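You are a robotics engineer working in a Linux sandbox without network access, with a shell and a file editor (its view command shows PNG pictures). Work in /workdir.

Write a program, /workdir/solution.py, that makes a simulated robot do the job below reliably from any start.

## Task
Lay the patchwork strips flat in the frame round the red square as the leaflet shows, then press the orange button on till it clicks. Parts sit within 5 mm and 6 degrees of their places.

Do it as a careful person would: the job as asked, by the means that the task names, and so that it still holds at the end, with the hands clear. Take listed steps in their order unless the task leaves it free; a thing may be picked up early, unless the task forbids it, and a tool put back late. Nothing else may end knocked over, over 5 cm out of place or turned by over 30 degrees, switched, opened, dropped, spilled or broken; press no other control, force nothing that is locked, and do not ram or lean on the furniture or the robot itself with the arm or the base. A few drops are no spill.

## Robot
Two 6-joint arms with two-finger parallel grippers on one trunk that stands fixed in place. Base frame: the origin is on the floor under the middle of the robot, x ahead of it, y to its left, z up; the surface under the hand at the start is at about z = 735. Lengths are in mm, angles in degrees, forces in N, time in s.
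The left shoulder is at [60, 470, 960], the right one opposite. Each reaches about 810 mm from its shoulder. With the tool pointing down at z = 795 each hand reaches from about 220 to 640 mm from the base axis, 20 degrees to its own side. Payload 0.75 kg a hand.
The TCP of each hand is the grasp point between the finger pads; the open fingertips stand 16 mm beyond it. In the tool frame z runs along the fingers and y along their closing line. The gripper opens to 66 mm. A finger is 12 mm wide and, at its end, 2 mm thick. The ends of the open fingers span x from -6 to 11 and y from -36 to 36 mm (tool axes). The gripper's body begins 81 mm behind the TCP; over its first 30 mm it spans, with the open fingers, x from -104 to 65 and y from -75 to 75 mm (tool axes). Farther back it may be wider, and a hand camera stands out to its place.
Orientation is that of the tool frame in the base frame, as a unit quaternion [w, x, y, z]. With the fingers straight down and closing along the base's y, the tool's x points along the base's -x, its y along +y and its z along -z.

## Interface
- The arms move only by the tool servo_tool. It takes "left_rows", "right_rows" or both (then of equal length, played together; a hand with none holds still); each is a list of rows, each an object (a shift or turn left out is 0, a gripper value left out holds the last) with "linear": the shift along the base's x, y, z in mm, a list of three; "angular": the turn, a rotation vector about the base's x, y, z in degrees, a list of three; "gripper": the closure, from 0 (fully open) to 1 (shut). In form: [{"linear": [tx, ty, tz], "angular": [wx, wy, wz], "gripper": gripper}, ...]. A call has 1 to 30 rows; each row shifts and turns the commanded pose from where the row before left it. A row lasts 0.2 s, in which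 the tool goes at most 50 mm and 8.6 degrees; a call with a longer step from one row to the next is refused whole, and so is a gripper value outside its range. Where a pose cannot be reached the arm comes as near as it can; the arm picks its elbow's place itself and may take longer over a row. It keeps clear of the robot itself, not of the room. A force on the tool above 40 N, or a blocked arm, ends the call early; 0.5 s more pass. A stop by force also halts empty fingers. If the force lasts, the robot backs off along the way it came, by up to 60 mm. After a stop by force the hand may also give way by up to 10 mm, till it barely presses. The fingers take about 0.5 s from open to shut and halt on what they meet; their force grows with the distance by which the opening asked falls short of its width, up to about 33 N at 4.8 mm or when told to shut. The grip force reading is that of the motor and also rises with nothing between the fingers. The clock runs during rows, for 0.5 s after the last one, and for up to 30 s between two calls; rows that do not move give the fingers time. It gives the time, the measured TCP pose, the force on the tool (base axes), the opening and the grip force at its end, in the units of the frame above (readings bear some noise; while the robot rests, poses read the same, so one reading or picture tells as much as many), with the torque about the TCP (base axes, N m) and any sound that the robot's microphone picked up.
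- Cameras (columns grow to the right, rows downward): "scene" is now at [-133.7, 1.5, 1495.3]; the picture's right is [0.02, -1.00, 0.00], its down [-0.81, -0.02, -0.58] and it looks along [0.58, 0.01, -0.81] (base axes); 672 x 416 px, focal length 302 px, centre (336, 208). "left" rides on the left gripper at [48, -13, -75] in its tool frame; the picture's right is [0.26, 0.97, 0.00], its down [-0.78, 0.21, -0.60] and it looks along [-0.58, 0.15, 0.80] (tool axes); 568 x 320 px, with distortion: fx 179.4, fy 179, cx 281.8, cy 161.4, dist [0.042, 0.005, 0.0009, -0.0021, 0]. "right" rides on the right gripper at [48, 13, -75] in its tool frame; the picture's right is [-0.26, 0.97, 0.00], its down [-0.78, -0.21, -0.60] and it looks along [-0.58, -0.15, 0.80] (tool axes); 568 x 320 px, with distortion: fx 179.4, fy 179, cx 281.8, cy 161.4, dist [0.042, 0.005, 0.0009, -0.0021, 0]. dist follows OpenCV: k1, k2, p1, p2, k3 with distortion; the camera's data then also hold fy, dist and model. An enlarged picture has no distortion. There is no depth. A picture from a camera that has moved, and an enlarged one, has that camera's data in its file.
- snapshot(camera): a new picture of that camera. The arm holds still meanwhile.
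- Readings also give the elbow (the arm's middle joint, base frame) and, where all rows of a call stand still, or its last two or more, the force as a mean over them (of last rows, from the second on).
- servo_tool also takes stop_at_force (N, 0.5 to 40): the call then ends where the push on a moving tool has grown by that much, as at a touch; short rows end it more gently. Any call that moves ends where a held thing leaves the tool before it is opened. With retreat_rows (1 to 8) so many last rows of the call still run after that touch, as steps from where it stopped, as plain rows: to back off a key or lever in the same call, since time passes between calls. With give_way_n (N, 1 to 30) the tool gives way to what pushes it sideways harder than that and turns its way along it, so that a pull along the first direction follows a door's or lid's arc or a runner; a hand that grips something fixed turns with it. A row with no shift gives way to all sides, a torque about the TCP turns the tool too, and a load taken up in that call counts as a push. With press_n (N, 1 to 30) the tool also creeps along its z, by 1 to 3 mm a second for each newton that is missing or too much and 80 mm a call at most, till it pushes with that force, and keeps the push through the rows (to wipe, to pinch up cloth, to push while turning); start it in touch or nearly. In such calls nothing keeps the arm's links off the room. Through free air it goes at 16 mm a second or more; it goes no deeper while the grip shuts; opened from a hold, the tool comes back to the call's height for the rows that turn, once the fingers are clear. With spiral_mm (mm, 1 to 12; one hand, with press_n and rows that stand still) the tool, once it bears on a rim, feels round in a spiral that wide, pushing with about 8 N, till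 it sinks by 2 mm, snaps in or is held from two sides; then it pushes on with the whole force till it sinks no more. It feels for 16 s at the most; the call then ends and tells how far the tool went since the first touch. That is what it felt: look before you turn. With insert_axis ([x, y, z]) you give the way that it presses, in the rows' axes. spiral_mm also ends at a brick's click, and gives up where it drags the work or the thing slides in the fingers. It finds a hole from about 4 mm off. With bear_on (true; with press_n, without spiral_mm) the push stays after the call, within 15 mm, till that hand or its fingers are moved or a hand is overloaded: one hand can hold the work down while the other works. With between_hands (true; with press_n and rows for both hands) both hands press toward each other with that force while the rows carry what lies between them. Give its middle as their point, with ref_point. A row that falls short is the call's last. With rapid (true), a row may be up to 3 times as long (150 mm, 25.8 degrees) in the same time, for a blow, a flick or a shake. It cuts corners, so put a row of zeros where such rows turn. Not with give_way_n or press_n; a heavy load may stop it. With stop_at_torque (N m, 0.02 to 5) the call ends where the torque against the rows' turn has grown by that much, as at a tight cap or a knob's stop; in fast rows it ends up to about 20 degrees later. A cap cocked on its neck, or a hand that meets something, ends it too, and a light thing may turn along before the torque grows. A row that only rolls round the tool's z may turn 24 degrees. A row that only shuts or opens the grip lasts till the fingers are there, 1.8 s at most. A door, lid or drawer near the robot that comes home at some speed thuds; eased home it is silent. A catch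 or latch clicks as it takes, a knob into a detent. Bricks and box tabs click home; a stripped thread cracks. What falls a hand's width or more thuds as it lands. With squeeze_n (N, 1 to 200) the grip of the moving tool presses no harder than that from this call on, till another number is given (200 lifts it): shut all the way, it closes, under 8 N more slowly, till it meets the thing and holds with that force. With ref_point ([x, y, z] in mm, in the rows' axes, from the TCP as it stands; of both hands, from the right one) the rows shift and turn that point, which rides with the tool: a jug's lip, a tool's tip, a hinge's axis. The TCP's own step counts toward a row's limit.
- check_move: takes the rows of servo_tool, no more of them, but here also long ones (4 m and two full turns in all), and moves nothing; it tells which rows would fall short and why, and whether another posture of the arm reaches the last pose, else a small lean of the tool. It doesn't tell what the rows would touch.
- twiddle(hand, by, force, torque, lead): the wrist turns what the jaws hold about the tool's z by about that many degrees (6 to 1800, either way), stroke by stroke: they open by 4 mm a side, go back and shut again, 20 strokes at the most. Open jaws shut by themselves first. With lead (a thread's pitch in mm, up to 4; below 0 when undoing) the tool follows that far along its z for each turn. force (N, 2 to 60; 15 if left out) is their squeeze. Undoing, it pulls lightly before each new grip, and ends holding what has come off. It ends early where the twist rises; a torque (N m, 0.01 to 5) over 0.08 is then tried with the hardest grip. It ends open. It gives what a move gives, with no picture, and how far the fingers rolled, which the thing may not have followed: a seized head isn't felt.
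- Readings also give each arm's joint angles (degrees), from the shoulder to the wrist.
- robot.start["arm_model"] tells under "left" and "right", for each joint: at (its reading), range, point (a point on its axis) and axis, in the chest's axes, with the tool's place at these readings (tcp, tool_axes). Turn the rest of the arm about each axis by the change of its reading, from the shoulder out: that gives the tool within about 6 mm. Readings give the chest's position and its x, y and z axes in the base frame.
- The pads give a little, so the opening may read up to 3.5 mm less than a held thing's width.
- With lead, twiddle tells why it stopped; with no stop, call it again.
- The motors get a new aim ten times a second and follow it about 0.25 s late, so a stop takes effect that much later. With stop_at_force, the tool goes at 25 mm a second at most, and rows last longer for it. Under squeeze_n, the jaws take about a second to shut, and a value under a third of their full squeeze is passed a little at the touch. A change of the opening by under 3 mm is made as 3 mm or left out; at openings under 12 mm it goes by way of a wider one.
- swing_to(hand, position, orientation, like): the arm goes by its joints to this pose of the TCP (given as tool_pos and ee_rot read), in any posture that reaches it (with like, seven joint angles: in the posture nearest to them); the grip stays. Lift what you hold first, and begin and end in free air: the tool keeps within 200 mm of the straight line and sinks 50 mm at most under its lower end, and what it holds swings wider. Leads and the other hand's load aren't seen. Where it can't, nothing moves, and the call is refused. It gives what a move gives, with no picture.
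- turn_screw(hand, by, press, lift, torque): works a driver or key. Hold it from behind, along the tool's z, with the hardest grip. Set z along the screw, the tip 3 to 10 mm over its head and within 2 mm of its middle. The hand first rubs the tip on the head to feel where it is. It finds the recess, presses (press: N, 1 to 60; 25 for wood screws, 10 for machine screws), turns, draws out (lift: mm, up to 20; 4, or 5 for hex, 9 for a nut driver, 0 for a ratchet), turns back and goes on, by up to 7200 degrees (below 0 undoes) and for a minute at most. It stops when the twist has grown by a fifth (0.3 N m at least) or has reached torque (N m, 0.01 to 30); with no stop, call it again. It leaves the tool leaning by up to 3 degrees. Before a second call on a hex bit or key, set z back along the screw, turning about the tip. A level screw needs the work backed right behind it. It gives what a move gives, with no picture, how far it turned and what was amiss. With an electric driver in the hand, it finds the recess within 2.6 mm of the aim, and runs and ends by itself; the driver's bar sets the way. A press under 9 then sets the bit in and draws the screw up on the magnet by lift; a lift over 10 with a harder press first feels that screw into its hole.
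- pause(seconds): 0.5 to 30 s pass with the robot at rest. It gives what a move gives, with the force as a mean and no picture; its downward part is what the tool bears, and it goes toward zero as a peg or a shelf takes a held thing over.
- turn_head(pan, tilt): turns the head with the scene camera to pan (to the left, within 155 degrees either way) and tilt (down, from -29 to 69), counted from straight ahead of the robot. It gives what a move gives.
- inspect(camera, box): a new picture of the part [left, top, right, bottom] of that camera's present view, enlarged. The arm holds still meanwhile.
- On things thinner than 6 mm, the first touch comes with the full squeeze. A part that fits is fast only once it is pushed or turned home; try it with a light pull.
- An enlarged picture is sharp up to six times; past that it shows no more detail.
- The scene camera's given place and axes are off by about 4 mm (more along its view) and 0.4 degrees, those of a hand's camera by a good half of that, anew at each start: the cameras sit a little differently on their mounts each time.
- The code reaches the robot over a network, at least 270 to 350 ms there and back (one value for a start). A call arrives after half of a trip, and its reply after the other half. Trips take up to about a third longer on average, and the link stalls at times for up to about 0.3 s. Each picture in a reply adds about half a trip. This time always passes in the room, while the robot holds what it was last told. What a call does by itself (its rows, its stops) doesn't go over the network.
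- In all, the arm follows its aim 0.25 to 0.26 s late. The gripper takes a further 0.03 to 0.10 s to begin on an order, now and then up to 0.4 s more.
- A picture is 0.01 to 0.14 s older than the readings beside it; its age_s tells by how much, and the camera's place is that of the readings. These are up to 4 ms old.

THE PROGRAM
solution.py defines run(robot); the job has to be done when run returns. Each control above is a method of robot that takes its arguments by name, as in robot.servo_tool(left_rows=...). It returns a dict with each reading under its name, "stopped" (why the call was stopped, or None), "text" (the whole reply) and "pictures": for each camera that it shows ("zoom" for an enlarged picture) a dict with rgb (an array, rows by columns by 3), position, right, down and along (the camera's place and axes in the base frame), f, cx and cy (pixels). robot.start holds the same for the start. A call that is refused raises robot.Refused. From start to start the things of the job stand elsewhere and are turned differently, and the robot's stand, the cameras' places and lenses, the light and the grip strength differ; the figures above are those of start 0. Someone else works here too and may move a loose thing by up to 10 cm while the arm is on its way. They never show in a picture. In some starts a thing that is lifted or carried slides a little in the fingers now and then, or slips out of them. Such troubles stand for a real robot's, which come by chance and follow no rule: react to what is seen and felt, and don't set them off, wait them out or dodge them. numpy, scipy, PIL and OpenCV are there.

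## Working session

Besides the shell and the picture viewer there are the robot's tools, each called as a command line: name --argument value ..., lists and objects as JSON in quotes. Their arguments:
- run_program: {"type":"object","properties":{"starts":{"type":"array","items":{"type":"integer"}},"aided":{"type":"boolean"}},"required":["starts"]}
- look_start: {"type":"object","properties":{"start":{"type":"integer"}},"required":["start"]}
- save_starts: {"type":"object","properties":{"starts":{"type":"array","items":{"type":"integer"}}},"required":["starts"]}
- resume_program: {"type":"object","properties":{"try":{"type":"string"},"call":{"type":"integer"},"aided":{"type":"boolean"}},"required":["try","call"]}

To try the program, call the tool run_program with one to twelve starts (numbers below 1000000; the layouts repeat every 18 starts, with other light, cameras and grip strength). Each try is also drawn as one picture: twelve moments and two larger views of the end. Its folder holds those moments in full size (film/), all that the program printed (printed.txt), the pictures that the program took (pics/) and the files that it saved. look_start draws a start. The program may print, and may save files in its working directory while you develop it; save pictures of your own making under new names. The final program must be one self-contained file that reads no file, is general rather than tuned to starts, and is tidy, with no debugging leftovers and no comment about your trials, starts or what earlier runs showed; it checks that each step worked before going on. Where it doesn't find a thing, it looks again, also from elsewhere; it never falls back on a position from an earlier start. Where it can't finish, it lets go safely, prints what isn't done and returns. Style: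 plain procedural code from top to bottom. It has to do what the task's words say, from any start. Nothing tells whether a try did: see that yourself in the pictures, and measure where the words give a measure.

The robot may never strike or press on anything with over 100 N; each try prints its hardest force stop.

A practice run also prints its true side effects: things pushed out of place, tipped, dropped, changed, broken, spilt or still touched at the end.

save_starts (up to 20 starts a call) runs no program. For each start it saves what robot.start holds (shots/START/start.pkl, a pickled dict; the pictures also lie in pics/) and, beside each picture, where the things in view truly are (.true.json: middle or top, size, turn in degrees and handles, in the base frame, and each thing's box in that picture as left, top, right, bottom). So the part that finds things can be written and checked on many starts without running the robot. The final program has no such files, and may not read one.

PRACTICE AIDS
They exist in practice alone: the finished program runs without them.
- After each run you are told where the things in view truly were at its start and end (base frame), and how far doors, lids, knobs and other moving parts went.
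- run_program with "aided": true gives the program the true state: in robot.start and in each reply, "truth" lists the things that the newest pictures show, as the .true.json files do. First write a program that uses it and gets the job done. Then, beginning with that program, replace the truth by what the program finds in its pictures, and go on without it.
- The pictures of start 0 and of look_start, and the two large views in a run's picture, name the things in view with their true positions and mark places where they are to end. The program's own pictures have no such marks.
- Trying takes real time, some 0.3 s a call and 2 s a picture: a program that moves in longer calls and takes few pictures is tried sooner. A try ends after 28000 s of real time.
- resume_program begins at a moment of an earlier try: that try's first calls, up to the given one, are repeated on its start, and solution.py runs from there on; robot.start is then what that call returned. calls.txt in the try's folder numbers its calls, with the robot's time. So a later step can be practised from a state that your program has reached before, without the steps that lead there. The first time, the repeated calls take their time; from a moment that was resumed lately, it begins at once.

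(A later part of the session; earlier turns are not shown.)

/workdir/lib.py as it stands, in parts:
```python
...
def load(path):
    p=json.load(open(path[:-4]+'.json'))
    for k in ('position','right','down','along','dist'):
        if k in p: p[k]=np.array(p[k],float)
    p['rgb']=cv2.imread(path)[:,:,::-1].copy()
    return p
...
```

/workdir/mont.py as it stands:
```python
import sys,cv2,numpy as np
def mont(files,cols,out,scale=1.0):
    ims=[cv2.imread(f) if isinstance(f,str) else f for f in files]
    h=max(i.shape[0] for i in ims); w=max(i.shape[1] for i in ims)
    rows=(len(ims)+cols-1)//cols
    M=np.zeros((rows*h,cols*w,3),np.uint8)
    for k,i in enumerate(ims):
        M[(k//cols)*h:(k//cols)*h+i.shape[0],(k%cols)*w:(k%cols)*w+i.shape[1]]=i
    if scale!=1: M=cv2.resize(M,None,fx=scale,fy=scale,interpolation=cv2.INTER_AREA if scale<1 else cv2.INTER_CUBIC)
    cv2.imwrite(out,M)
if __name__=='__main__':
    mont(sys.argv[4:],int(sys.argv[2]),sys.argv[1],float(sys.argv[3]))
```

run_program --starts '[2,4,5,7,8,9,10,12,13,14,16,17]' --aided true

```text
start 2: the program ran to its end; ended at 2154 s after 1056 calls; force stops 0; side effects: none; picture: runs/025_start2/film.png
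truly, at the start (base frame, mm): patchwork frame middle [510.0, -10.0, 755.0], turned -90.0 degrees; red centre square middle [343.0, -70.0, 749.0], turned -78.0 degrees; yellow patchwork strip middle [303.0, -6.0, 749.0], turned -168.0 degrees; pink patchwork strip middle [308.0, -146.0, 749.0], turned -118.0 degrees; teal patchwork strip middle [548.0, 364.0, 749.0], turned -92.0 degrees; blue patchwork strip middle [623.0, 157.0, 749.0], turned 54.0 degrees; cream patchwork strip middle [337.0, -414.0, 749.0], turned -82.0 degrees; yellow patchwork strip middle [377.0, 413.0, 749.0], turned -137.0 degrees; green patchwork strip middle [518.0, -364.0, 749.0], turned -93.0 degrees; purple patchwork strip middle [513.0, -220.0, 749.0], turned -88.0 degrees; pink patchwork strip middle [325.0, 165.0, 749.0], turned -86.0 degrees; white patchwork strip middle [358.0, -275.0, 749.0], turned -74.0 degrees; blue patchwork strip middle [638.0, 341.0, 749.0], turned -113.0 degrees; teal patchwork strip middle [546.0, 220.0, 749.0], turned -90.0 degrees; yellow patchwork strip middle [434.0, -334.0, 749.0], turned -89.0 degrees; cream patchwork strip middle [487.0, 304.0, 749.0], turned -89.0 degrees
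truly, at the end (base frame, mm): patchwork frame middle [502.0, -64.0, 755.0], turned -89.0 degrees; red centre square middle [502.0, -64.0, 756.0], turned -179.0 degrees; yellow patchwork strip middle [531.0, -64.0, 756.0], turned -89.0 degrees; pink patchwork strip middle [511.0, -94.0, 756.0], turned 1.0 degrees; teal patchwork strip middle [471.0, -75.0, 756.0], turned -89.0 degrees; blue patchwork strip middle [500.0, -34.0, 756.0], turned -179.0 degrees; cream patchwork strip middle [551.0, -64.0, 756.0], turned 91.0 degrees; yellow patchwork strip middle [511.0, -114.0, 756.0], turned -179.0 degrees; green patchwork strip middle [451.0, -75.0, 756.0], turned -89.0 degrees; purple patchwork strip middle [500.0, -14.0, 756.0], turned 1.0 degrees; pink patchwork strip middle [570.0, -63.0, 756.0], turned -89.0 degrees; white patchwork strip middle [512.0, -134.0, 756.0], turned 1.0 degrees; blue patchwork strip middle [431.0, -76.0, 756.0], turned 91.0 degrees; teal patchwork strip middle [500.0, 5.0, 756.0], turned 1.0 degrees; yellow patchwork strip middle [591.0, -63.0, 756.0], turned 91.0 degrees; cream patchwork strip middle [513.0, -154.0, 756.0], turned -179.0 degrees
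Looking again: the red square lies otherwise than it seemed
Looking again: the frame is not where it was
Looking again: the yellow 100 mm strip lies otherwise than it seemed
Done: the strips lie in the frame and the button has clicked on.
calls 1056 real 2258 cpu 328

start 4: the program ran to its end; ended at 691 s after 344 calls; force stops 0; side effects: none; picture: runs/025_start4/film.png
truly, at the start (base frame, mm): patchwork frame middle [510.0, -10.0, 755.0], turned -90.0 degrees; red centre square middle [309.0, -59.0, 749.0], turned -18.0 degrees; yellow patchwork strip middle [342.0, 115.0, 749.0], turned -7.0 degrees; pink patchwork strip middle [382.0, -196.0, 749.0], turned -67.0 degrees; teal patchwork strip middle [441.0, 434.0, 748.0], turned 102.0 degrees; blue patchwork strip middle [608.0, 180.0, 749.0], turned -88.0 degrees; cream patchwork strip middle [353.0, -431.0, 749.0], turned -115.0 degrees; yellow patchwork strip middle [346.0, 401.0, 749.0], turned -144.0 degrees; green patchwork strip middle [518.0, -364.0, 749.0], turned -93.0 degrees; purple patchwork strip middle [513.0, -220.0, 749.0], turned -88.0 degrees; pink patchwork strip middle [352.0, 200.0, 749.0], turned -90.0 degrees; white patchwork strip middle [311.0, -195.0, 749.0], turned 107.0 degrees; blue patchwork strip middle [612.0, 324.0, 749.0], turned -90.0 degrees; teal patchwork strip middle [550.0, 244.0, 749.0], turned 77.0 degrees; yellow patchwork strip middle [434.0, -334.0, 749.0], turned -89.0 degrees; cream patchwork strip middle [538.0, 446.0, 748.0], turned 86.0 degrees
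truly, at the end (base frame, mm): patchwork frame middle [417.0, -10.0, 755.0], turned -90.0 degrees; red centre square middle [417.0, -9.0, 756.0], turned 180.0 degrees; yellow patchwork strip middle [447.0, -9.0, 756.0], turned -91.0 degrees; pink patchwork strip middle [429.0, -40.0, 756.0], turned 0.0 degrees; teal patchwork strip middle [560.0, 501.0, 757.0], turned 55.0 degrees; blue patchwork strip middle [608.0, 180.0, 749.0], turned -88.0 degrees; cream patchwork strip middle [353.0, -431.0, 749.0], turned -115.0 degrees; yellow patchwork strip middle [346.0, 401.0, 749.0], turned -144.0 degrees; green patchwork strip middle [518.0, -364.0, 749.0], turned -93.0 degrees; purple patchwork strip middle [513.0, -220.0, 749.0], turned -88.0 degrees; pink patchwork strip middle [352.0, 200.0, 749.0], turned -90.0 degrees; white patchwork strip middle [311.0, -195.0, 749.0], turned 107.0 degrees; blue patchwork strip middle [612.0, 324.0, 749.0], turned -90.0 degrees; teal patchwork strip middle [550.0, 244.0, 749.0], turned 77.0 degrees; yellow patchwork strip middle [434.0, -334.0, 749.0], turned -89.0 degrees; cream patchwork strip middle [541.0, 447.0, 748.0], turned 87.0 degrees
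Looking again: the teal 60 mm strip lies otherwise than it seemed
Looking again: the table does not look as it did
Looking again: the teal 60 mm strip is not where it should be
Looking again: the teal 60 mm strip is not where it should be
Not done. Not in place: teal 60 mm strip, blue 80 mm strip, cream 80 mm strip, yellow 100 mm strip, green 100 mm strip, purple 120 mm strip, pink 120 mm strip, white 140 mm strip, blue 140 mm strip, teal 160 mm strip, yellow 160 mm strip, cream 180 mm strip, purple 180 mm strip, green 200 mm strip, orange button
calls 344 real 783 cpu 126

start 5: the program ran to its end; ended at 1936 s after 944 calls; force stops 0; side effects: none; picture: runs/025_start5/film.png
truly, at the start (base frame, mm): patchwork frame middle [461.0, -52.0, 755.0], turned -89.0 degrees; red centre square middle [295.0, -114.0, 749.0], turned -77.0 degrees; yellow patchwork strip middle [286.0, -11.0, 749.0], turned -130.0 degrees; pink patchwork strip middle [358.0, -212.0, 749.0], turned 156.0 degrees; teal patchwork strip middle [506.0, 347.0, 749.0], turned 177.0 degrees; blue patchwork strip middle [557.0, 139.0, 749.0], turned -87.0 degrees; cream patchwork strip middle [327.0, -375.0, 749.0], turned 125.0 degrees; yellow patchwork strip middle [304.0, 355.0, 749.0], turned -155.0 degrees; green patchwork strip middle [351.0, -512.0, 746.0], turned 171.0 degrees; purple patchwork strip middle [466.0, -262.0, 749.0], turned -87.0 degrees; pink patchwork strip middle [300.0, 156.0, 749.0], turned -89.0 degrees; white patchwork strip middle [280.0, -221.0, 749.0], turned -70.0 degrees; blue patchwork strip middle [559.0, 283.0, 749.0], turned -89.0 degrees; teal patchwork strip middle [494.0, 178.0, 749.0], turned -89.0 degrees; yellow patchwork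 strip middle [420.0, -372.0, 749.0], turned 85.0 degrees; cream patchwork strip middle [417.0, 369.0, 749.0], turned 98.0 degrees
truly, at the end (base frame, mm): patchwork frame middle [456.0, -52.0, 755.0], turned -90.0 degrees; red centre square middle [455.0, -52.0, 756.0], turned 89.0 degrees; yellow patchwork strip middle [485.0, -52.0, 756.0], turned -91.0 degrees; pink patchwork strip middle [464.0, -82.0, 756.0], turned 179.0 degrees; teal patchwork strip middle [424.0, -61.0, 756.0], turned -90.0 degrees; blue patchwork strip middle [454.0, -22.0, 756.0], turned 0.0 degrees; cream patchwork strip middle [505.0, -53.0, 756.0], turned 89.0 degrees; yellow patchwork strip middle [464.0, -102.0, 756.0], turned -1.0 degrees; green patchwork strip middle [404.0, -62.0, 756.0], turned -90.0 degrees; purple patchwork strip middle [455.0, -2.0, 756.0], turned 0.0 degrees; pink patchwork strip middle [524.0, -53.0, 756.0], turned -91.0 degrees; white patchwork strip middle [464.0, -122.0, 756.0], turned -1.0 degrees; blue patchwork strip middle [385.0, -62.0, 756.0], turned -90.0 degrees; teal patchwork strip middle [455.0, 18.0, 756.0], turned 0.0 degrees; yellow patchwork strip middle [544.0, -53.0, 756.0], turned -90.0 degrees; cream patchwork strip middle [465.0, -142.0, 756.0], turned 180.0 degrees
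Looking again: the yellow 40 mm strip is not where it should be
Looking again: the yellow 100 mm strip lies otherwise than it seemed
Looking again: the red square lies otherwise than it seemed
Looking again: the hand has come down on something
Looking again: the red square lies otherwise than it seemed
Done: the strips lie in the frame and the button has clicked on.
calls 944 real 2105 cpu 317

start 7: the program ran to its end; ended at 2028 s after 968 calls; force stops 0; side effects: none; picture: runs/025_start7/film.png
truly, at the start (base frame, mm): patchwork frame middle [510.0, -10.0, 755.0], turned -90.0 degrees; red centre square middle [346.0, -97.0, 749.0], turned 176.0 degrees; yellow patchwork strip middle [351.0, -13.0, 749.0], turned -25.0 degrees; pink patchwork strip middle [472.0, -383.0, 749.0], turned 49.0 degrees; teal patchwork strip middle [469.0, 392.0, 749.0], turned 84.0 degrees; blue patchwork strip middle [612.0, 203.0, 749.0], turned -3.0 degrees; cream patchwork strip middle [508.0, -466.0, 747.0], turned 59.0 degrees; yellow patchwork strip middle [326.0, 400.0, 749.0], turned -48.0 degrees; green patchwork strip middle [586.0, -386.0, 749.0], turned -174.0 degrees; purple patchwork strip middle [520.0, -275.0, 749.0], turned 75.0 degrees; pink patchwork strip middle [344.0, 145.0, 749.0], turned 94.0 degrees; white patchwork strip middle [326.0, -206.0, 749.0], turned 96.0 degrees; blue patchwork strip middle [678.0, 353.0, 745.0], turned -95.0 degrees; teal patchwork strip middle [546.0, 220.0, 749.0], turned -90.0 degrees; yellow patchwork strip middle [378.0, -219.0, 749.0], turned -93.0 degrees; cream patchwork strip middle [492.0, 254.0, 749.0], turned 101.0 degrees
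truly, at the end (base frame, mm): patchwork frame middle [503.0, 1.0, 755.0], turned -90.0 degrees; red centre square middle [503.0, 1.0, 756.0], turned 0.0 degrees; yellow patchwork strip middle [533.0, 1.0, 756.0], turned 90.0 degrees; pink patchwork strip middle [512.0, -32.0, 756.0], turned -180.0 degrees; teal patchwork strip middle [472.0, -9.0, 756.0], turned -90.0 degrees; blue patchwork strip middle [502.0, 31.0, 756.0], turned 0.0 degrees; cream patchwork strip middle [552.0, 0.0, 756.0], turned 90.0 degrees; yellow patchwork strip middle [512.0, -49.0, 758.0], turned -180.0 degrees; green patchwork strip middle [452.0, -10.0, 756.0], turned -90.0 degrees; purple patchwork strip middle [502.0, 51.0, 756.0], turned 0.0 degrees; pink patchwork strip middle [572.0, 0.0, 756.0], turned -90.0 degrees; white patchwork strip middle [513.0, -69.0, 756.0], turned 180.0 degrees; blue patchwork strip middle [433.0, -10.0, 756.0], turned -90.0 degrees; teal patchwork strip middle [502.0, 71.0, 756.0], turned 1.0 degrees; yellow patchwork strip middle [592.0, 0.0, 756.0], turned 90.0 degrees; cream patchwork strip middle [513.0, -90.0, 756.0], turned -180.0 degrees
Looking again: the yellow 100 mm strip lies otherwise than it seemed
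Looking again: the blue 140 mm strip lies otherwise than it seemed
Looking again: the table does not look as it did
Looking again: the blue 140 mm strip lies otherwise than it seemed
Done: the strips lie in the frame and the button has clicked on.
calls 968 real 2237 cpu 329

start 8: the program ran to its end; ended at 2081 s after 1006 calls; force stops 0; side effects: none; picture: runs/025_start8/film.png
truly, at the start (base frame, mm): patchwork frame middle [512.0, -20.0, 755.0], turned -90.0 degrees; red centre square middle [349.0, -39.0, 749.0], turned -84.0 degrees; yellow patchwork strip middle [481.0, 150.0, 749.0], turned -93.0 degrees; pink patchwork strip middle [299.0, -207.0, 749.0], turned 105.0 degrees; teal patchwork strip middle [443.0, 416.0, 749.0], turned -110.0 degrees; blue patchwork strip middle [609.0, 171.0, 749.0], turned -87.0 degrees; cream patchwork strip middle [387.0, -445.0, 749.0], turned -77.0 degrees; yellow patchwork strip middle [349.0, 431.0, 748.0], turned 95.0 degrees; green patchwork strip middle [571.0, -446.0, 749.0], turned -69.0 degrees; purple patchwork strip middle [487.0, -203.0, 749.0], turned 43.0 degrees; pink patchwork strip middle [336.0, 149.0, 749.0], turned -106.0 degrees; white patchwork strip middle [361.0, -241.0, 749.0], turned -89.0 degrees; blue patchwork strip middle [610.0, 345.0, 749.0], turned 67.0 degrees; teal patchwork strip middle [547.0, 211.0, 749.0], turned -90.0 degrees; yellow patchwork strip middle [333.0, -447.0, 749.0], turned -84.0 degrees; cream patchwork strip middle [487.0, 294.0, 749.0], turned -89.0 degrees
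truly, at the end (base frame, mm): patchwork frame middle [508.0, -12.0, 755.0], turned -90.0 degrees; red centre square middle [508.0, -12.0, 756.0], turned 90.0 degrees; yellow patchwork strip middle [537.0, -12.0, 756.0], turned -90.0 degrees; pink patchwork strip middle [516.0, -42.0, 756.0], turned 180.0 degrees; teal patchwork strip middle [476.0, -22.0, 756.0], turned 90.0 degrees; blue patchwork strip middle [506.0, 18.0, 756.0], turned 0.0 degrees; cream patchwork strip middle [557.0, -12.0, 756.0], turned 90.0 degrees; yellow patchwork strip middle [516.0, -62.0, 756.0], turned 0.0 degrees; green patchwork strip middle [457.0, -22.0, 756.0], turned -90.0 degrees; purple patchwork strip middle [507.0, 38.0, 756.0], turned -180.0 degrees; pink patchwork strip middle [576.0, -13.0, 756.0], turned -90.0 degrees; white patchwork strip middle [517.0, -82.0, 756.0], turned -1.0 degrees; blue patchwork strip middle [437.0, -22.0, 756.0], turned -90.0 degrees; teal patchwork strip middle [507.0, 58.0, 756.0], turned 0.0 degrees; yellow patchwork strip middle [597.0, -13.0, 756.0], turned 90.0 degrees; cream patchwork strip middle [517.0, -102.0, 756.0], turned 0.0 degrees
Looking again: the pink 60 mm strip lies otherwise than it seemed
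Looking again: the teal 60 mm strip lies otherwise than it seemed
Looking again: the cream 80 mm strip lies otherwise than it seemed
Looking again: the cream 80 mm strip lies otherwise than it seemed
Looking again: the cream 80 mm strip lies otherwise than it seemed
Looking again: the hand has come down on something
Done: the strips lie in the frame and the button has clicked on.
calls 1006 real 2285 cpu 334

start 9: the program ran to its end; ended at 2449 s after 1127 calls; force stops 3, the hardest at 40 N; side effects: none; picture: runs/025_start9/film.png
truly, at the start (base frame, mm): patchwork frame middle [560.0, -10.0, 755.0], turned -90.0 degrees; red centre square middle [368.0, -11.0, 749.0], turned 5.0 degrees; yellow patchwork strip middle [353.0, 66.0, 749.0], turned -127.0 degrees; pink patchwork strip middle [527.0, -185.0, 749.0], turned 109.0 degrees; teal patchwork strip middle [655.0, 446.0, 743.0], turned 176.0 degrees; blue patchwork strip middle [658.0, 180.0, 749.0], turned -88.0 degrees; cream patchwork strip middle [423.0, -420.0, 749.0], turned 80.0 degrees; yellow patchwork strip middle [376.0, 337.0, 749.0], turned 91.0 degrees; green patchwork strip middle [592.0, -459.0, 748.0], turned 21.0 degrees; purple patchwork strip middle [624.0, -388.0, 749.0], turned -166.0 degrees; pink patchwork strip middle [353.0, 164.0, 749.0], turned 87.0 degrees; white patchwork strip middle [397.0, -278.0, 749.0], turned -60.0 degrees; blue patchwork strip middle [712.0, 349.0, 748.0], turned -179.0 degrees; teal patchwork strip middle [687.0, 263.0, 749.0], turned -170.0 degrees; yellow patchwork strip middle [484.0, -334.0, 749.0], turned -89.0 degrees; cream patchwork strip middle [537.0, 304.0, 749.0], turned -89.0 degrees
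truly, at the end (base frame, mm): patchwork frame middle [436.0, -47.0, 755.0], turned -90.0 degrees; red centre square middle [436.0, -46.0, 755.0], turned -90.0 degrees; yellow patchwork strip middle [466.0, -46.0, 755.0], turned -90.0 degrees; pink patchwork strip middle [446.0, -76.0, 755.0], turned -180.0 degrees; teal patchwork strip middle [406.0, -56.0, 755.0], turned 90.0 degrees; blue patchwork strip middle [437.0, -16.0, 755.0], turned 0.0 degrees; cream patchwork strip middle [486.0, -46.0, 756.0], turned -90.0 degrees; yellow patchwork strip middle [446.0, -96.0, 755.0], turned 180.0 degrees; green patchwork strip middle [387.0, -56.0, 755.0], turned 90.0 degrees; purple patchwork strip middle [437.0, 4.0, 755.0], turned 180.0 degrees; pink patchwork strip middle [507.0, -46.0, 756.0], turned 90.0 degrees; white patchwork strip middle [446.0, -116.0, 755.0], turned 0.0 degrees; blue patchwork strip middle [367.0, -56.0, 755.0], turned 90.0 degrees; teal patchwork strip middle [437.0, 24.0, 755.0], turned 180.0 degrees; yellow patchwork strip middle [527.0, -47.0, 756.0], turned 90.0 degrees; cream patchwork strip middle [446.0, -136.0, 755.0], turned 0.0 degrees
Looking again: the frame is not where it was
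Looking again: the yellow 100 mm strip lies otherwise than it seemed
Looking again: the yellow 100 mm strip lies otherwise than it seemed
Looking again: the yellow 100 mm strip lies otherwise than it seemed
Looking again: the yellow 100 mm strip lies otherwise than it seemed
Looking again: the yellow 100 mm strip lies otherwise than it seemed
Looking again: the yellow 100 mm strip lies otherwise than it seemed
Looking again: the blue 80 mm strip lies otherwise than it seemed
Looking again: the yellow 100 mm strip lies otherwise than it seemed
Looking again: stopped in row 8 (right hand): the force on the tool passed its limit at 40 N (the readings are from after the stop); the commanded pose is now the measured one
Looking again: stopped in row 6 (right hand): the force on the tool passed its limit at 40 N (the readings are from after the stop); the commanded pose is now the measured one
Looking again: the frame is not where it was
Looking again: the frame is not where it was
Looking again: the frame is not where it was
Looking again: the frame is not where it was
Looking again: the frame is not where it was
Looking again: the frame is not where it was
Looking again: stopped in row 5 (right hand): the force on the tool passed its limit at 40 N (the readings are from after the stop); the commanded pose is now the measured one
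Looking again: the frame is not where it was
Looking again: the frame is not where it was
Looking again: the frame is not where it was
Looking again: the frame is not where it was
Looking again: the frame is not where it was
Looking again: the frame is not where it was
Done: the strips lie in the frame and the button has clicked on.
calls 1127 real 2520 cpu 415

start 10: the program ran to its end; ended at 2534 s after 1180 calls; force stops 4, the hardest at 40 N; side effects: none; picture: runs/025_start10/film.png
truly, at the start (base frame, mm): patchwork frame middle [507.0, -49.0, 755.0], turned -90.0 degrees; red centre square middle [318.0, -136.0, 749.0], turned 17.0 degrees; yellow patchwork strip middle [393.0, 199.0, 749.0], turned 59.0 degrees; pink patchwork strip middle [575.0, -430.0, 749.0], turned -149.0 degrees; teal patchwork strip middle [431.0, 376.0, 749.0], turned 78.0 degrees; blue patchwork strip middle [660.0, 206.0, 748.0], turned -171.0 degrees; cream patchwork strip middle [324.0, -386.0, 749.0], turned -155.0 degrees; yellow patchwork strip middle [330.0, 331.0, 749.0], turned 141.0 degrees; green patchwork strip middle [467.0, -507.0, 745.0], turned 175.0 degrees; purple patchwork strip middle [510.0, -259.0, 749.0], turned -88.0 degrees; pink patchwork strip middle [329.0, 181.0, 749.0], turned -67.0 degrees; white patchwork strip middle [351.0, -228.0, 749.0], turned 32.0 degrees; blue patchwork strip middle [661.0, 272.0, 748.0], turned -9.0 degrees; teal patchwork strip middle [543.0, 181.0, 749.0], turned -90.0 degrees; yellow patchwork strip middle [430.0, -373.0, 749.0], turned -89.0 degrees; cream patchwork strip middle [484.0, 265.0, 749.0], turned -89.0 degrees
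truly, at the end (base frame, mm): patchwork frame middle [499.0, -82.0, 755.0], turned -92.0 degrees; red centre square middle [499.0, -82.0, 756.0], turned 177.0 degrees; yellow patchwork strip middle [528.0, -83.0, 756.0], turned 87.0 degrees; pink patchwork strip middle [506.0, -112.0, 756.0], turned -2.0 degrees; teal patchwork strip middle [467.0, -90.0, 756.0], turned -92.0 degrees; blue patchwork strip middle [499.0, -52.0, 756.0], turned 178.0 degrees; cream patchwork strip middle [548.0, -84.0, 756.0], turned 87.0 degrees; yellow patchwork strip middle [505.0, -132.0, 756.0], turned 178.0 degrees; green patchwork strip middle [448.0, -90.0, 756.0], turned -92.0 degrees; purple patchwork strip middle [500.0, -32.0, 756.0], turned -2.0 degrees; pink patchwork strip middle [567.0, -86.0, 756.0], turned -93.0 degrees; white patchwork strip middle [505.0, -152.0, 756.0], turned 177.0 degrees; blue patchwork strip middle [428.0, -89.0, 756.0], turned -92.0 degrees; teal patchwork strip middle [501.0, -12.0, 756.0], turned -2.0 degrees; yellow patchwork strip middle [588.0, -87.0, 756.0], turned 87.0 degrees; cream patchwork strip middle [505.0, -173.0, 756.0], turned -3.0 degrees
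Looking again: the orange button lies otherwise than it seemed
Looking again: the yellow 100 mm strip lies otherwise than it seemed
Looking again: the green 100 mm strip lies otherwise than it seemed
Looking again: the frame is not where it was
Looking again: stopped in row 24 (left hand): the force on the tool passed its limit at 40 N (the readings are from after the stop); the commanded pose is now the measured one
Looking again: stopped in row 24 (left hand): the force on the tool passed its limit at 40 N (the readings are from after the stop); the commanded pose is now the measured one
Looking again: stopped in row 24 (left hand): the force on the tool passed its limit at 40 N (the readings are from after the stop); the commanded pose is now the measured one
Looking again: stopped in row 24 (left hand): the force on the tool passed its limit at 40 N (the readings are from after the stop); the commanded pose is now the measured one
Done: the strips lie in the frame and the button has clicked on.
calls 1180 real 2531 cpu 406

start 12: the program ran to its end; ended at 2015 s after 978 calls; force stops 0; side effects: none; picture: runs/025_start12/film.png
truly, at the start (base frame, mm): patchwork frame middle [510.0, -10.0, 755.0], turned -90.0 degrees; red centre square middle [343.0, -70.0, 749.0], turned -78.0 degrees; yellow patchwork strip middle [346.0, 118.0, 749.0], turned -1.0 degrees; pink patchwork strip middle [426.0, -160.0, 749.0], turned 4.0 degrees; teal patchwork strip middle [538.0, 435.0, 748.0], turned -159.0 degrees; blue patchwork strip middle [608.0, 180.0, 749.0], turned -88.0 degrees; cream patchwork strip middle [304.0, -346.0, 749.0], turned -116.0 degrees; yellow patchwork strip middle [348.0, 387.0, 749.0], turned -169.0 degrees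; green patchwork strip middle [511.0, -410.0, 749.0], turned 179.0 degrees; purple patchwork strip middle [482.0, -200.0, 749.0], turned 3.0 degrees; pink patchwork strip middle [351.0, 238.0, 749.0], turned -95.0 degrees; white patchwork strip middle [358.0, -230.0, 749.0], turned -90.0 degrees; blue patchwork strip middle [633.0, 315.0, 749.0], turned 102.0 degrees; teal patchwork strip middle [546.0, 220.0, 749.0], turned -90.0 degrees; yellow patchwork strip middle [434.0, -334.0, 749.0], turned -89.0 degrees; cream patchwork strip middle [487.0, 304.0, 749.0], turned -89.0 degrees
truly, at the end (base frame, mm): patchwork frame middle [501.0, -70.0, 755.0], turned -92.0 degrees; red centre square middle [501.0, -69.0, 756.0], turned -92.0 degrees; yellow patchwork strip middle [531.0, -70.0, 756.0], turned 88.0 degrees; pink patchwork strip middle [508.0, -100.0, 756.0], turned 178.0 degrees; teal patchwork strip middle [469.0, -78.0, 756.0], turned 88.0 degrees; blue patchwork strip middle [501.0, -39.0, 756.0], turned -2.0 degrees; cream patchwork strip middle [550.0, -71.0, 756.0], turned 88.0 degrees; yellow patchwork strip middle [508.0, -120.0, 756.0], turned 178.0 degrees; green patchwork strip middle [450.0, -78.0, 756.0], turned -92.0 degrees; purple patchwork strip middle [502.0, -20.0, 756.0], turned 178.0 degrees; pink patchwork strip middle [570.0, -72.0, 756.0], turned -92.0 degrees; white patchwork strip middle [508.0, -140.0, 756.0], turned -2.0 degrees; blue patchwork strip middle [430.0, -78.0, 756.0], turned 88.0 degrees; teal patchwork strip middle [503.0, 0.0, 756.0], turned -2.0 degrees; yellow patchwork strip middle [590.0, -73.0, 756.0], turned 88.0 degrees; cream patchwork strip middle [508.0, -160.0, 756.0], turned -2.0 degrees
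Looking again: the frame is not where it was
Looking again: the hand has come down on something
Looking again: the yellow 100 mm strip lies otherwise than it seemed
Looking again: the hand has come down on something
Looking again: the table does not look as it did
Done: the strips lie in the frame and the button has clicked on.
calls 978 real 2208 cpu 328

start 13: the program ran to its end; ended at 1555 s after 755 calls; force stops 0; side effects: none; picture: runs/025_start13/film.png
truly, at the start (base frame, mm): patchwork frame middle [515.0, -21.0, 755.0], turned -90.0 degrees; red centre square middle [347.0, -58.0, 749.0], turned 68.0 degrees; yellow patchwork strip middle [555.0, 369.0, 749.0], turned -33.0 degrees; pink patchwork strip middle [459.0, -168.0, 749.0], turned -4.0 degrees; teal patchwork strip middle [415.0, 418.0, 749.0], turned -143.0 degrees; blue patchwork strip middle [616.0, 233.0, 749.0], turned 138.0 degrees; cream patchwork strip middle [424.0, -443.0, 749.0], turned -52.0 degrees; yellow patchwork strip middle [345.0, 319.0, 749.0], turned -144.0 degrees; green patchwork strip middle [314.0, -378.0, 749.0], turned -71.0 degrees; purple patchwork strip middle [519.0, -231.0, 749.0], turned -87.0 degrees; pink patchwork strip middle [364.0, 136.0, 749.0], turned 87.0 degrees; white patchwork strip middle [345.0, -207.0, 749.0], turned 92.0 degrees; blue patchwork strip middle [656.0, 336.0, 749.0], turned 41.0 degrees; teal patchwork strip middle [549.0, 210.0, 749.0], turned -90.0 degrees; yellow patchwork strip middle [448.0, -299.0, 749.0], turned 100.0 degrees; cream patchwork strip middle [490.0, 293.0, 749.0], turned -89.0 degrees
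truly, at the end (base frame, mm): patchwork frame middle [503.0, -13.0, 755.0], turned -90.0 degrees; red centre square middle [503.0, -13.0, 756.0], turned 179.0 degrees; yellow patchwork strip middle [532.0, -13.0, 756.0], turned -91.0 degrees; pink patchwork strip middle [511.0, -43.0, 756.0], turned 0.0 degrees; teal patchwork strip middle [471.0, -22.0, 756.0], turned -90.0 degrees; blue patchwork strip middle [502.0, 17.0, 756.0], turned 180.0 degrees; cream patchwork strip middle [552.0, -13.0, 756.0], turned -91.0 degrees; yellow patchwork strip middle [511.0, -63.0, 756.0], turned 0.0 degrees; green patchwork strip middle [452.0, -23.0, 756.0], turned -90.0 degrees; purple patchwork strip middle [502.0, 37.0, 756.0], turned 180.0 degrees; pink patchwork strip middle [571.0, -14.0, 756.0], turned 89.0 degrees; white patchwork strip middle [511.0, -83.0, 756.0], turned 179.0 degrees; blue patchwork strip middle [432.0, -23.0, 756.0], turned -90.0 degrees; teal patchwork strip middle [503.0, 57.0, 756.0], turned 0.0 degrees; yellow patchwork strip middle [592.0, -14.0, 756.0], turned -91.0 degrees; cream patchwork strip middle [512.0, -103.0, 756.0], turned -1.0 degrees
Looking again: the teal 60 mm strip lies otherwise than it seemed
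Looking again: the blue 140 mm strip lies otherwise than it seemed
Done: the strips lie in the frame and the button has clicked on.
calls 755 real 1790 cpu 241

start 14: the program ran to its end; ended at 3111 s after 1487 calls; force stops 0; side effects: lc strip is still touched; picture: runs/025_start14/film.png
truly, at the start (base frame, mm): patchwork frame middle [510.0, -10.0, 755.0], turned -90.0 degrees; red centre square middle [333.0, -24.0, 749.0], turned -175.0 degrees; yellow patchwork strip middle [473.0, 176.0, 749.0], turned -48.0 degrees; pink patchwork strip middle [558.0, -425.0, 749.0], turned 79.0 degrees; teal patchwork strip middle [563.0, 424.0, 749.0], turned -101.0 degrees; blue patchwork strip middle [611.0, 165.0, 749.0], turned -59.0 degrees; cream patchwork strip middle [304.0, -214.0, 749.0], turned -80.0 degrees; yellow patchwork strip middle [445.0, 438.0, 748.0], turned -81.0 degrees; green patchwork strip middle [353.0, -462.0, 747.0], turned 27.0 degrees; purple patchwork strip middle [499.0, -197.0, 749.0], turned -63.0 degrees; pink patchwork strip middle [329.0, 220.0, 749.0], turned 85.0 degrees; white patchwork strip middle [358.0, -230.0, 749.0], turned -90.0 degrees; blue patchwork strip middle [612.0, 324.0, 749.0], turned -90.0 degrees; teal patchwork strip middle [546.0, 220.0, 749.0], turned -90.0 degrees; yellow patchwork strip middle [432.0, -372.0, 749.0], turned -176.0 degrees; cream patchwork strip middle [487.0, 304.0, 749.0], turned -89.0 degrees
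truly, at the end (base frame, mm): patchwork frame middle [410.0, -6.0, 755.0], turned -91.0 degrees; red centre square middle [410.0, -6.0, 756.0], turned 179.0 degrees; yellow patchwork strip middle [439.0, -6.0, 756.0], turned 89.0 degrees; pink patchwork strip middle [419.0, -35.0, 756.0], turned 179.0 degrees; teal patchwork strip middle [379.0, -15.0, 756.0], turned -91.0 degrees; blue patchwork strip middle [410.0, 24.0, 756.0], turned -1.0 degrees; cream patchwork strip middle [459.0, -6.0, 756.0], turned 89.0 degrees; yellow patchwork strip middle [418.0, -55.0, 756.0], turned 179.0 degrees; green patchwork strip middle [359.0, -14.0, 756.0], turned -91.0 degrees; purple patchwork strip middle [409.0, 45.0, 756.0], turned -1.0 degrees; pink patchwork strip middle [479.0, -6.0, 756.0], turned 89.0 degrees; white patchwork strip middle [418.0, -75.0, 756.0], turned -1.0 degrees; blue patchwork strip middle [339.0, -14.0, 756.0], turned -91.0 degrees; teal patchwork strip middle [409.0, 65.0, 756.0], turned -1.0 degrees; yellow patchwork strip middle [500.0, -6.0, 756.0], turned 89.0 degrees; cream patchwork strip middle [418.0, -96.0, 756.0], turned -1.0 degrees
Looking again: the frame is not where it was
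Looking again: the frame is not where it was
Looking again: the frame is not where it was
Looking again: the frame is not where it was
Looking again: the frame is not where it was
Looking again: the frame is not where it was
Looking again: the frame is not where it was
Looking again: the frame is not where it was
Looking again: the red square lies otherwise than it seemed
Looking again: the frame is not where it was
Looking again: the yellow 40 mm strip lies otherwise than it seemed
Looking again: the frame is not where it was
Looking again: the frame is not where it was
Looking again: the blue 80 mm strip lies otherwise than it seemed
Looking again: the yellow 100 mm strip lies otherwise than it seemed
Looking again: the yellow 100 mm strip lies otherwise than it seemed
Looking again: the hand has come down on something
Looking again: the hand has come down on something
Looking again: the frame is not where it was
Looking again: the frame is not where it was
Looking again: the frame is not where it was
Looking again: the frame is not where it was
Looking again: the frame is not where it was
Looking again: the frame is not where it was
Looking again: the frame is not where it was
Looking again: the frame is not where it was
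Looking again: the frame is not where it was
Looking again: the frame is not where it was
Looking again: the frame is not where it was
Looking again: the frame is not where it was
Looking again: the frame is not where it was
Looking again: the frame is not where it was
Looking again: the frame is not where it was
Not done. Not in place: purple 180 mm strip, green 200 mm strip, orange button
calls 1487 real 2903 cpu 441

start 16: the program ran to its end; ended at 1684 s after 816 calls; force stops 0; side effects: none; picture: runs/025_start16/film.png
truly, at the start (base frame, mm): patchwork frame middle [510.0, -10.0, 755.0], turned -90.0 degrees; red centre square middle [305.0, -21.0, 749.0], turned 164.0 degrees; yellow patchwork strip middle [443.0, 171.0, 749.0], turned 82.0 degrees; pink patchwork strip middle [408.0, -192.0, 749.0], turned -78.0 degrees; teal patchwork strip middle [545.0, 384.0, 749.0], turned 44.0 degrees; blue patchwork strip middle [639.0, 167.0, 749.0], turned -53.0 degrees; cream patchwork strip middle [358.0, -416.0, 749.0], turned -92.0 degrees; yellow patchwork strip middle [343.0, 364.0, 749.0], turned 110.0 degrees; green patchwork strip middle [456.0, -464.0, 747.0], turned -34.0 degrees; purple patchwork strip middle [475.0, -301.0, 749.0], turned 93.0 degrees; pink patchwork strip middle [352.0, 200.0, 749.0], turned -90.0 degrees; white patchwork strip middle [340.0, -190.0, 749.0], turned -64.0 degrees; blue patchwork strip middle [624.0, 298.0, 749.0], turned 112.0 degrees; teal patchwork strip middle [546.0, 220.0, 749.0], turned -90.0 degrees; yellow patchwork strip middle [434.0, -334.0, 749.0], turned -89.0 degrees; cream patchwork strip middle [486.0, 304.0, 749.0], turned -89.0 degrees
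truly, at the end (base frame, mm): patchwork frame middle [504.0, 4.0, 755.0], turned -90.0 degrees; red centre square middle [504.0, 4.0, 756.0], turned 0.0 degrees; yellow patchwork strip middle [534.0, 4.0, 756.0], turned 90.0 degrees; pink patchwork strip middle [512.0, -26.0, 756.0], turned 0.0 degrees; teal patchwork strip middle [473.0, -6.0, 756.0], turned -90.0 degrees; blue patchwork strip middle [503.0, 34.0, 756.0], turned 0.0 degrees; cream patchwork strip middle [553.0, 4.0, 756.0], turned 90.0 degrees; yellow patchwork strip middle [513.0, -46.0, 756.0], turned 0.0 degrees; green patchwork strip middle [453.0, -6.0, 756.0], turned 90.0 degrees; purple patchwork strip middle [503.0, 54.0, 756.0], turned 180.0 degrees; pink patchwork strip middle [573.0, 3.0, 756.0], turned 90.0 degrees; white patchwork strip middle [513.0, -66.0, 756.0], turned 0.0 degrees; blue patchwork strip middle [434.0, -6.0, 756.0], turned 90.0 degrees; teal patchwork strip middle [504.0, 74.0, 756.0], turned -180.0 degrees; yellow patchwork strip middle [593.0, 3.0, 756.0], turned 90.0 degrees; cream patchwork strip middle [513.0, -86.0, 756.0], turned 0.0 degrees
Done: the strips lie in the frame and the button has clicked on.
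calls 816 real 1883 cpu 256

start 17: the program ran to its end; ended at 1706 s after 844 calls; force stops 0; side effects: none; picture: runs/025_start17/film.png
truly, at the start (base frame, mm): patchwork frame middle [510.0, -10.0, 755.0], turned -90.0 degrees; red centre square middle [407.0, -189.0, 749.0], turned -91.0 degrees; yellow patchwork strip middle [334.0, 369.0, 749.0], turned 54.0 degrees; pink patchwork strip middle [280.0, -148.0, 745.0], turned -89.0 degrees; teal patchwork strip middle [548.0, 364.0, 749.0], turned -92.0 degrees; blue patchwork strip middle [654.0, 222.0, 749.0], turned -97.0 degrees; cream patchwork strip middle [607.0, -409.0, 749.0], turned 72.0 degrees; yellow patchwork strip middle [441.0, 448.0, 743.0], turned -178.0 degrees; green patchwork strip middle [385.0, -361.0, 749.0], turned -85.0 degrees; purple patchwork strip middle [513.0, -220.0, 749.0], turned -88.0 degrees; pink patchwork strip middle [325.0, 263.0, 749.0], turned -93.0 degrees; white patchwork strip middle [316.0, -293.0, 749.0], turned -88.0 degrees; blue patchwork strip middle [612.0, 324.0, 749.0], turned -90.0 degrees; teal patchwork strip middle [546.0, 220.0, 749.0], turned -90.0 degrees; yellow patchwork strip middle [434.0, -334.0, 749.0], turned -89.0 degrees; cream patchwork strip middle [487.0, 304.0, 749.0], turned -89.0 degrees
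truly, at the end (base frame, mm): patchwork frame middle [505.0, -5.0, 755.0], turned -90.0 degrees; red centre square middle [505.0, -6.0, 756.0], turned 89.0 degrees; yellow patchwork strip middle [534.0, -6.0, 756.0], turned 89.0 degrees; pink patchwork strip middle [513.0, -36.0, 756.0], turned 180.0 degrees; teal patchwork strip middle [473.0, -15.0, 756.0], turned -90.0 degrees; blue patchwork strip middle [504.0, 24.0, 756.0], turned 180.0 degrees; cream patchwork strip middle [554.0, -6.0, 756.0], turned 89.0 degrees; yellow patchwork strip middle [513.0, -55.0, 756.0], turned 0.0 degrees; green patchwork strip middle [454.0, -15.0, 756.0], turned -90.0 degrees; purple patchwork strip middle [504.0, 45.0, 756.0], turned 180.0 degrees; pink patchwork strip middle [574.0, -6.0, 756.0], turned -91.0 degrees; white patchwork strip middle [514.0, -76.0, 756.0], turned -1.0 degrees; blue patchwork strip middle [434.0, -15.0, 756.0], turned -90.0 degrees; teal patchwork strip middle [505.0, 64.0, 756.0], turned 0.0 degrees; yellow patchwork strip middle [594.0, -6.0, 756.0], turned -90.0 degrees; cream patchwork strip middle [514.0, -96.0, 756.0], turned 0.0 degrees
Looking again: the pink 60 mm strip lies otherwise than it seemed
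Looking again: the pink 60 mm strip lies otherwise than it seemed
Looking again: the pink 60 mm strip lies otherwise than it seemed
Looking again: the blue 80 mm strip lies otherwise than it seemed
Done: the strips lie in the frame and the button has clicked on.
calls 844 real 1947 cpu 270
```

```bash
cd /workdir; grep -E " frame \[|SETBACK|PLAN|ROUND" runs/025_start14/notes.txt | cut -c1-90 | tr -s ' ' | sed -n '8,40p'; echo; grep -E " frame \[|SETBACK|PLAN|ROUND|STAND|slid|STOPPED|PUSH" runs/025_start9/notes.txt | cut -c1-90 | tr -s ' ' | awk '$1>900' | head -60
```

```text
87 ROUND frame [510.6 -16.5] -0.05 
90 frame [-0.1 0.2 0. ] 0.66
95 frame [0. 0.1 0. ] 0.65
103 frame [ 0.3 0.1 -0. ] 0.66
103 ROUND frame [409.8 -14.9] -0.68 
103 PLAN red square right frame cost -0.12 direct -0.12 grip [4.6 0. 7. ] slant 0 roll 0 
115 frame [-0.3 0. 0.2] 0.57
118 frame [-0.2 -0.1 -0.1] 0.48
118 SETBACK the frame is not where it was
127 frame [0.2 0.2 0.1] 0.63
127 ROUND frame [409.7 -14.8] -0.63 
127 PLAN red square right frame cost -0.11 direct -0.11 grip [4.6 0. 7. ] slant 0 roll 0 
140 frame [-0.3 -0.2 0. ] 0.48
140 SETBACK the frame is not where it was
149 frame [0.4 0.1 0. ] 0.65
149 ROUND frame [409.8 -14.8] -0.66 
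149 PLAN red square right frame cost -0.02 direct -0.02 grip [ 0. 90. 7.] slant 0 roll 0 
161 frame [-0.2 -0. 0.1] 0.55
165 frame [-0.3 -0. -0.1] 0.46
165 SETBACK the frame is not where it was
174 frame [ 0.4 0.1 -0. ] 0.66
174 ROUND frame [409.8 -14.8] -0.67 
174 PLAN red square right frame cost 0.07 direct 0.07 grip [ -0. -90. 7.] slant 0 roll 0
186 frame [-0.3 -0. 0.2] 0.55
189 frame [-0.2 -0.1 -0.1] 0.48
189 SETBACK the frame is not where it was
198 frame [0.3 0.2 0. ] 0.63
198 ROUND frame [409.7 -14.8] -0.62 
198 PLAN red square right frame cost -0.09 direct -0.09 grip [ -4.6 180. 7. ] slant 0 r
212 frame [-0.3 -0.1 -0. ] 0.51
217 frame [-0.1 -0. 0. ] 0.48
217 SETBACK the frame is not where it was
227 frame [ 0.4 0.1 -0. ] 0.66

901 frame [-0. 0.1 -0. ] 0.74
909 frame [ 0. -0.1 0. ] 0.78
914 frame [0.3 0.8 0. ] 0.73
914 ROUND frame [430.9 -55.4] 0.11 re40(-0.5 0.5 0.1d) ye40(-0.0 0.5 -0.0d) pi60(-0.4 0.9 
914 PLAN orange button left frame cost 0.73 direct 0.73 grip [ 6.5 30. 21. ] slant 0 roll
927 frame [-0.2 0. 0. ] 0.83
930 frame [-0. 0. 0.] 0.83
938 frame [-0. 0. -0.] 0.84
945 frame [ 0. -0. 0.] 0.83
957 frame [-1.1 1.3 0.1] 0.83
963 frame [0.3 1. 0. ] 0.72
963 ROUND frame [429.7 -54. ] 0.2 re40(-0.5 0.5 0.1d) ye40(0.1 0.5 -0.0d) pi60(-0.4 0.8 -0
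963 STAND right [441.8 -54. 764. 0.2 0. 0. ] 0.02
966 frame [ 0.1 0. -0.1] 0.8
969 frame [ 0.5 -0.5 -0.4] 0.57
971 STOPPED stopped in row 8 (right hand): the force on the tool passed its limit at 40 N 
971 SETBACK stopped in row 8 (right hand): the force on the tool passed its limit at 40 N 
976 frame [-0.1 1. 0. ] 0.72
976 ROUND frame [437.1 -50.9] 0.22 re40(-0.5 0.5 0.1d) ye40(0.1 0.5 0.1d) pi60(-0.6 0.8 -0
976 STAND right [ 437.5 -50.9 764. -179.8 0. 0. ] 0.02
982 frame [ 0.4 -0.4 -0.2] 0.6
984 STOPPED stopped in row 6 (right hand): the force on the tool passed its limit at 40 N 
984 SETBACK stopped in row 6 (right hand): the force on the tool passed its limit at 40 N 
989 frame [-0.1 1. 0. ] 0.73
989 ROUND frame [437.3 -50.1] 0.24 re40(-0.5 0.5 0.1d) ye40(0.3 0.6 -0.1d) pi60(-0.6 0.8 -
989 STAND right [ 437.5 -50.1 764. -179.8 0. 0. ] 0.02
995 frame [ 0.7 -1.1 -0.7] 0.56
995 SETBACK the frame is not where it was
1000 frame [-0.1 1. 0. ] 0.72
1000 ROUND frame [437.3 -50.1] 0.24 re40(-0.5 0.5 0.1d) ye40(0.2 0.6 -0.3d) pi60(-0.6 0.8 
1000 STAND right [ 437.5 -50.1 764. -179.8 0. 0. ] 0.02
1006 frame [ 0.6 -1.1 -0.7] 0.54
1006 SETBACK the frame is not where it was
1011 frame [-0.1 1. 0. ] 0.74
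1011 ROUND frame [437.3 -50.1] 0.24 re40(-0.5 0.5 0.1d) ye40(0.3 0.6 -0.3d) pi60(-0.6 0.8 
1011 STAND right [ 437.5 -50.1 764. -179.8 0. 0. ] 0.02
1017 frame [ 0.6 -1. -0.7] 0.54
1017 SETBACK the frame is not where it was
1022 frame [-0.1 1. 0. ] 0.74
1022 ROUND frame [437.3 -50.1] 0.25 re40(-0.5 0.5 0.1d) ye40(0.3 0.6 -0.4d) pi60(-0.5 0.8 
1022 STAND right [ 437.5 -50.1 764. -179.8 0. 0. ] 0.02
1028 frame [ 0.6 -0.9 -0.6] 0.53
1028 SETBACK the frame is not where it was
1033 frame [-0.1 1. 0. ] 0.73
1033 ROUND frame [437.3 -50.1] 0.25 re40(-0.5 0.5 0.1d) ye40(0.3 0.6 -0.4d) pi60(-0.5 0.8 
1033 STAND right [ 437.5 -50.1 764. -179.8 0. 0. ] 0.02
1039 frame [ 0.6 -1. -0.7] 0.53
1039 SETBACK the frame is not where it was
1044 frame [-0.1 1. 0. ] 0.73
1044 ROUND frame [437.3 -50.1] 0.24 re40(-0.5 0.5 0.1d) ye40(0.3 0.6 -0.4d) pi60(-0.5 0.8 
1044 STAND right [ 437.5 -50.1 764. -179.8 0. 0. ] 0.02
1050 frame [ 0.6 -0.9 -0.6] 0.55
1050 SETBACK the frame is not where it was
1055 frame [-0.1 1. 0. ] 0.73
1055 ROUND frame [437.3 -50.1] 0.24 re40(-0.5 0.5 0.1d) ye40(0.3 0.6 -0.5d) pi60(-0.5 0.8 
1055 STAND right [ 437.5 -50.1 764. -179.8 0. 0. ] 0.02
1061 frame [ 0.1 -0.1 -0.1] 0.72
1064 STOPPED stopped in row 5 (right hand): the force on the tool passed its limit at 40 N
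1064 SETBACK stopped in row 5 (right hand): the force on the tool passed its limit at 40 N
1069 frame [-0. 1.2 0. ] 0.73
```

```bash
cd /workdir && python3 mont.py m.png 1 1 runs/025_start9/look0969.jpg runs/025_start14/look0161.jpg; python3 mont.py m2.png 2 0.9 runs/025_start9/round0963.jpg runs/025_start14/round0149.jpg; ls runs/025_start9/film; grep ROUND runs/025_start9/notes.txt | cut -c1-40 | awk 'NR%3==0' | tr '\n' ';'; python3 - <<'E'
import pickle
for e in pickle.load(open('/workdir/runs/025_start9/log.pkl','rb')):
    t=[t for t in e['out'].get('truth',[]) if t['name'].startswith('patchwork')]
    if t:
        k=(t[0]['centre'][2],t[0]['tilt'])
        if k!=globals().get('last'): print(e['n'],t[0]['centre'],t[0]['tilt'],end='; ')
        last=k
E
```

```text
00_0s.png
01_60s.png
02_134s.png
03_220s.png
04_351s.png
05_542s.png
06_886s.png
07_1097s.png
08_1356s.png
09_1668s.png
10_2062s.png
11_2449s.png
86 ROUND frame [562.4 -12.4] 0.27 ;160 ROUND frame [435.6 -11.3] 0.23 re40(;251 ROUND frame [436.1 -11.4] 0.21 re40(;338 ROUND frame [436.  -11.4] 0.22 re40(;398 ROUND frame [430.6 -55.2] 0.03 ye40(;433 ROUND frame [430.7 -55.2] 0.05 ye40(;482 ROUND frame [430.6 -55.3] 0.01 re40(;529 ROUND frame [430.6 -55.1] 0.02 re40(;619 ROUND frame [430.7 -55.2] 0.02 re40(;707 ROUND frame [430.7 -53.8] 0.12 re40(;797 ROUND frame [430.9 -55.2] 0.17 re40(;885 ROUND frame [430.9 -55.1] 0.15 re40(;976 ROUND frame [437.1 -50.9] 0.22 re40(;1011 ROUND frame [437.3 -50.1] 0.24 re40;1044 ROUND frame [437.3 -50.1] 0.24 re40;1077 ROUND frame [437.5 -49.5] 0.25 re40;1110 ROUND frame [437.5 -49.5] 0.24 re40;1 [560.0, -10.0, 755.0] 0; 
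```

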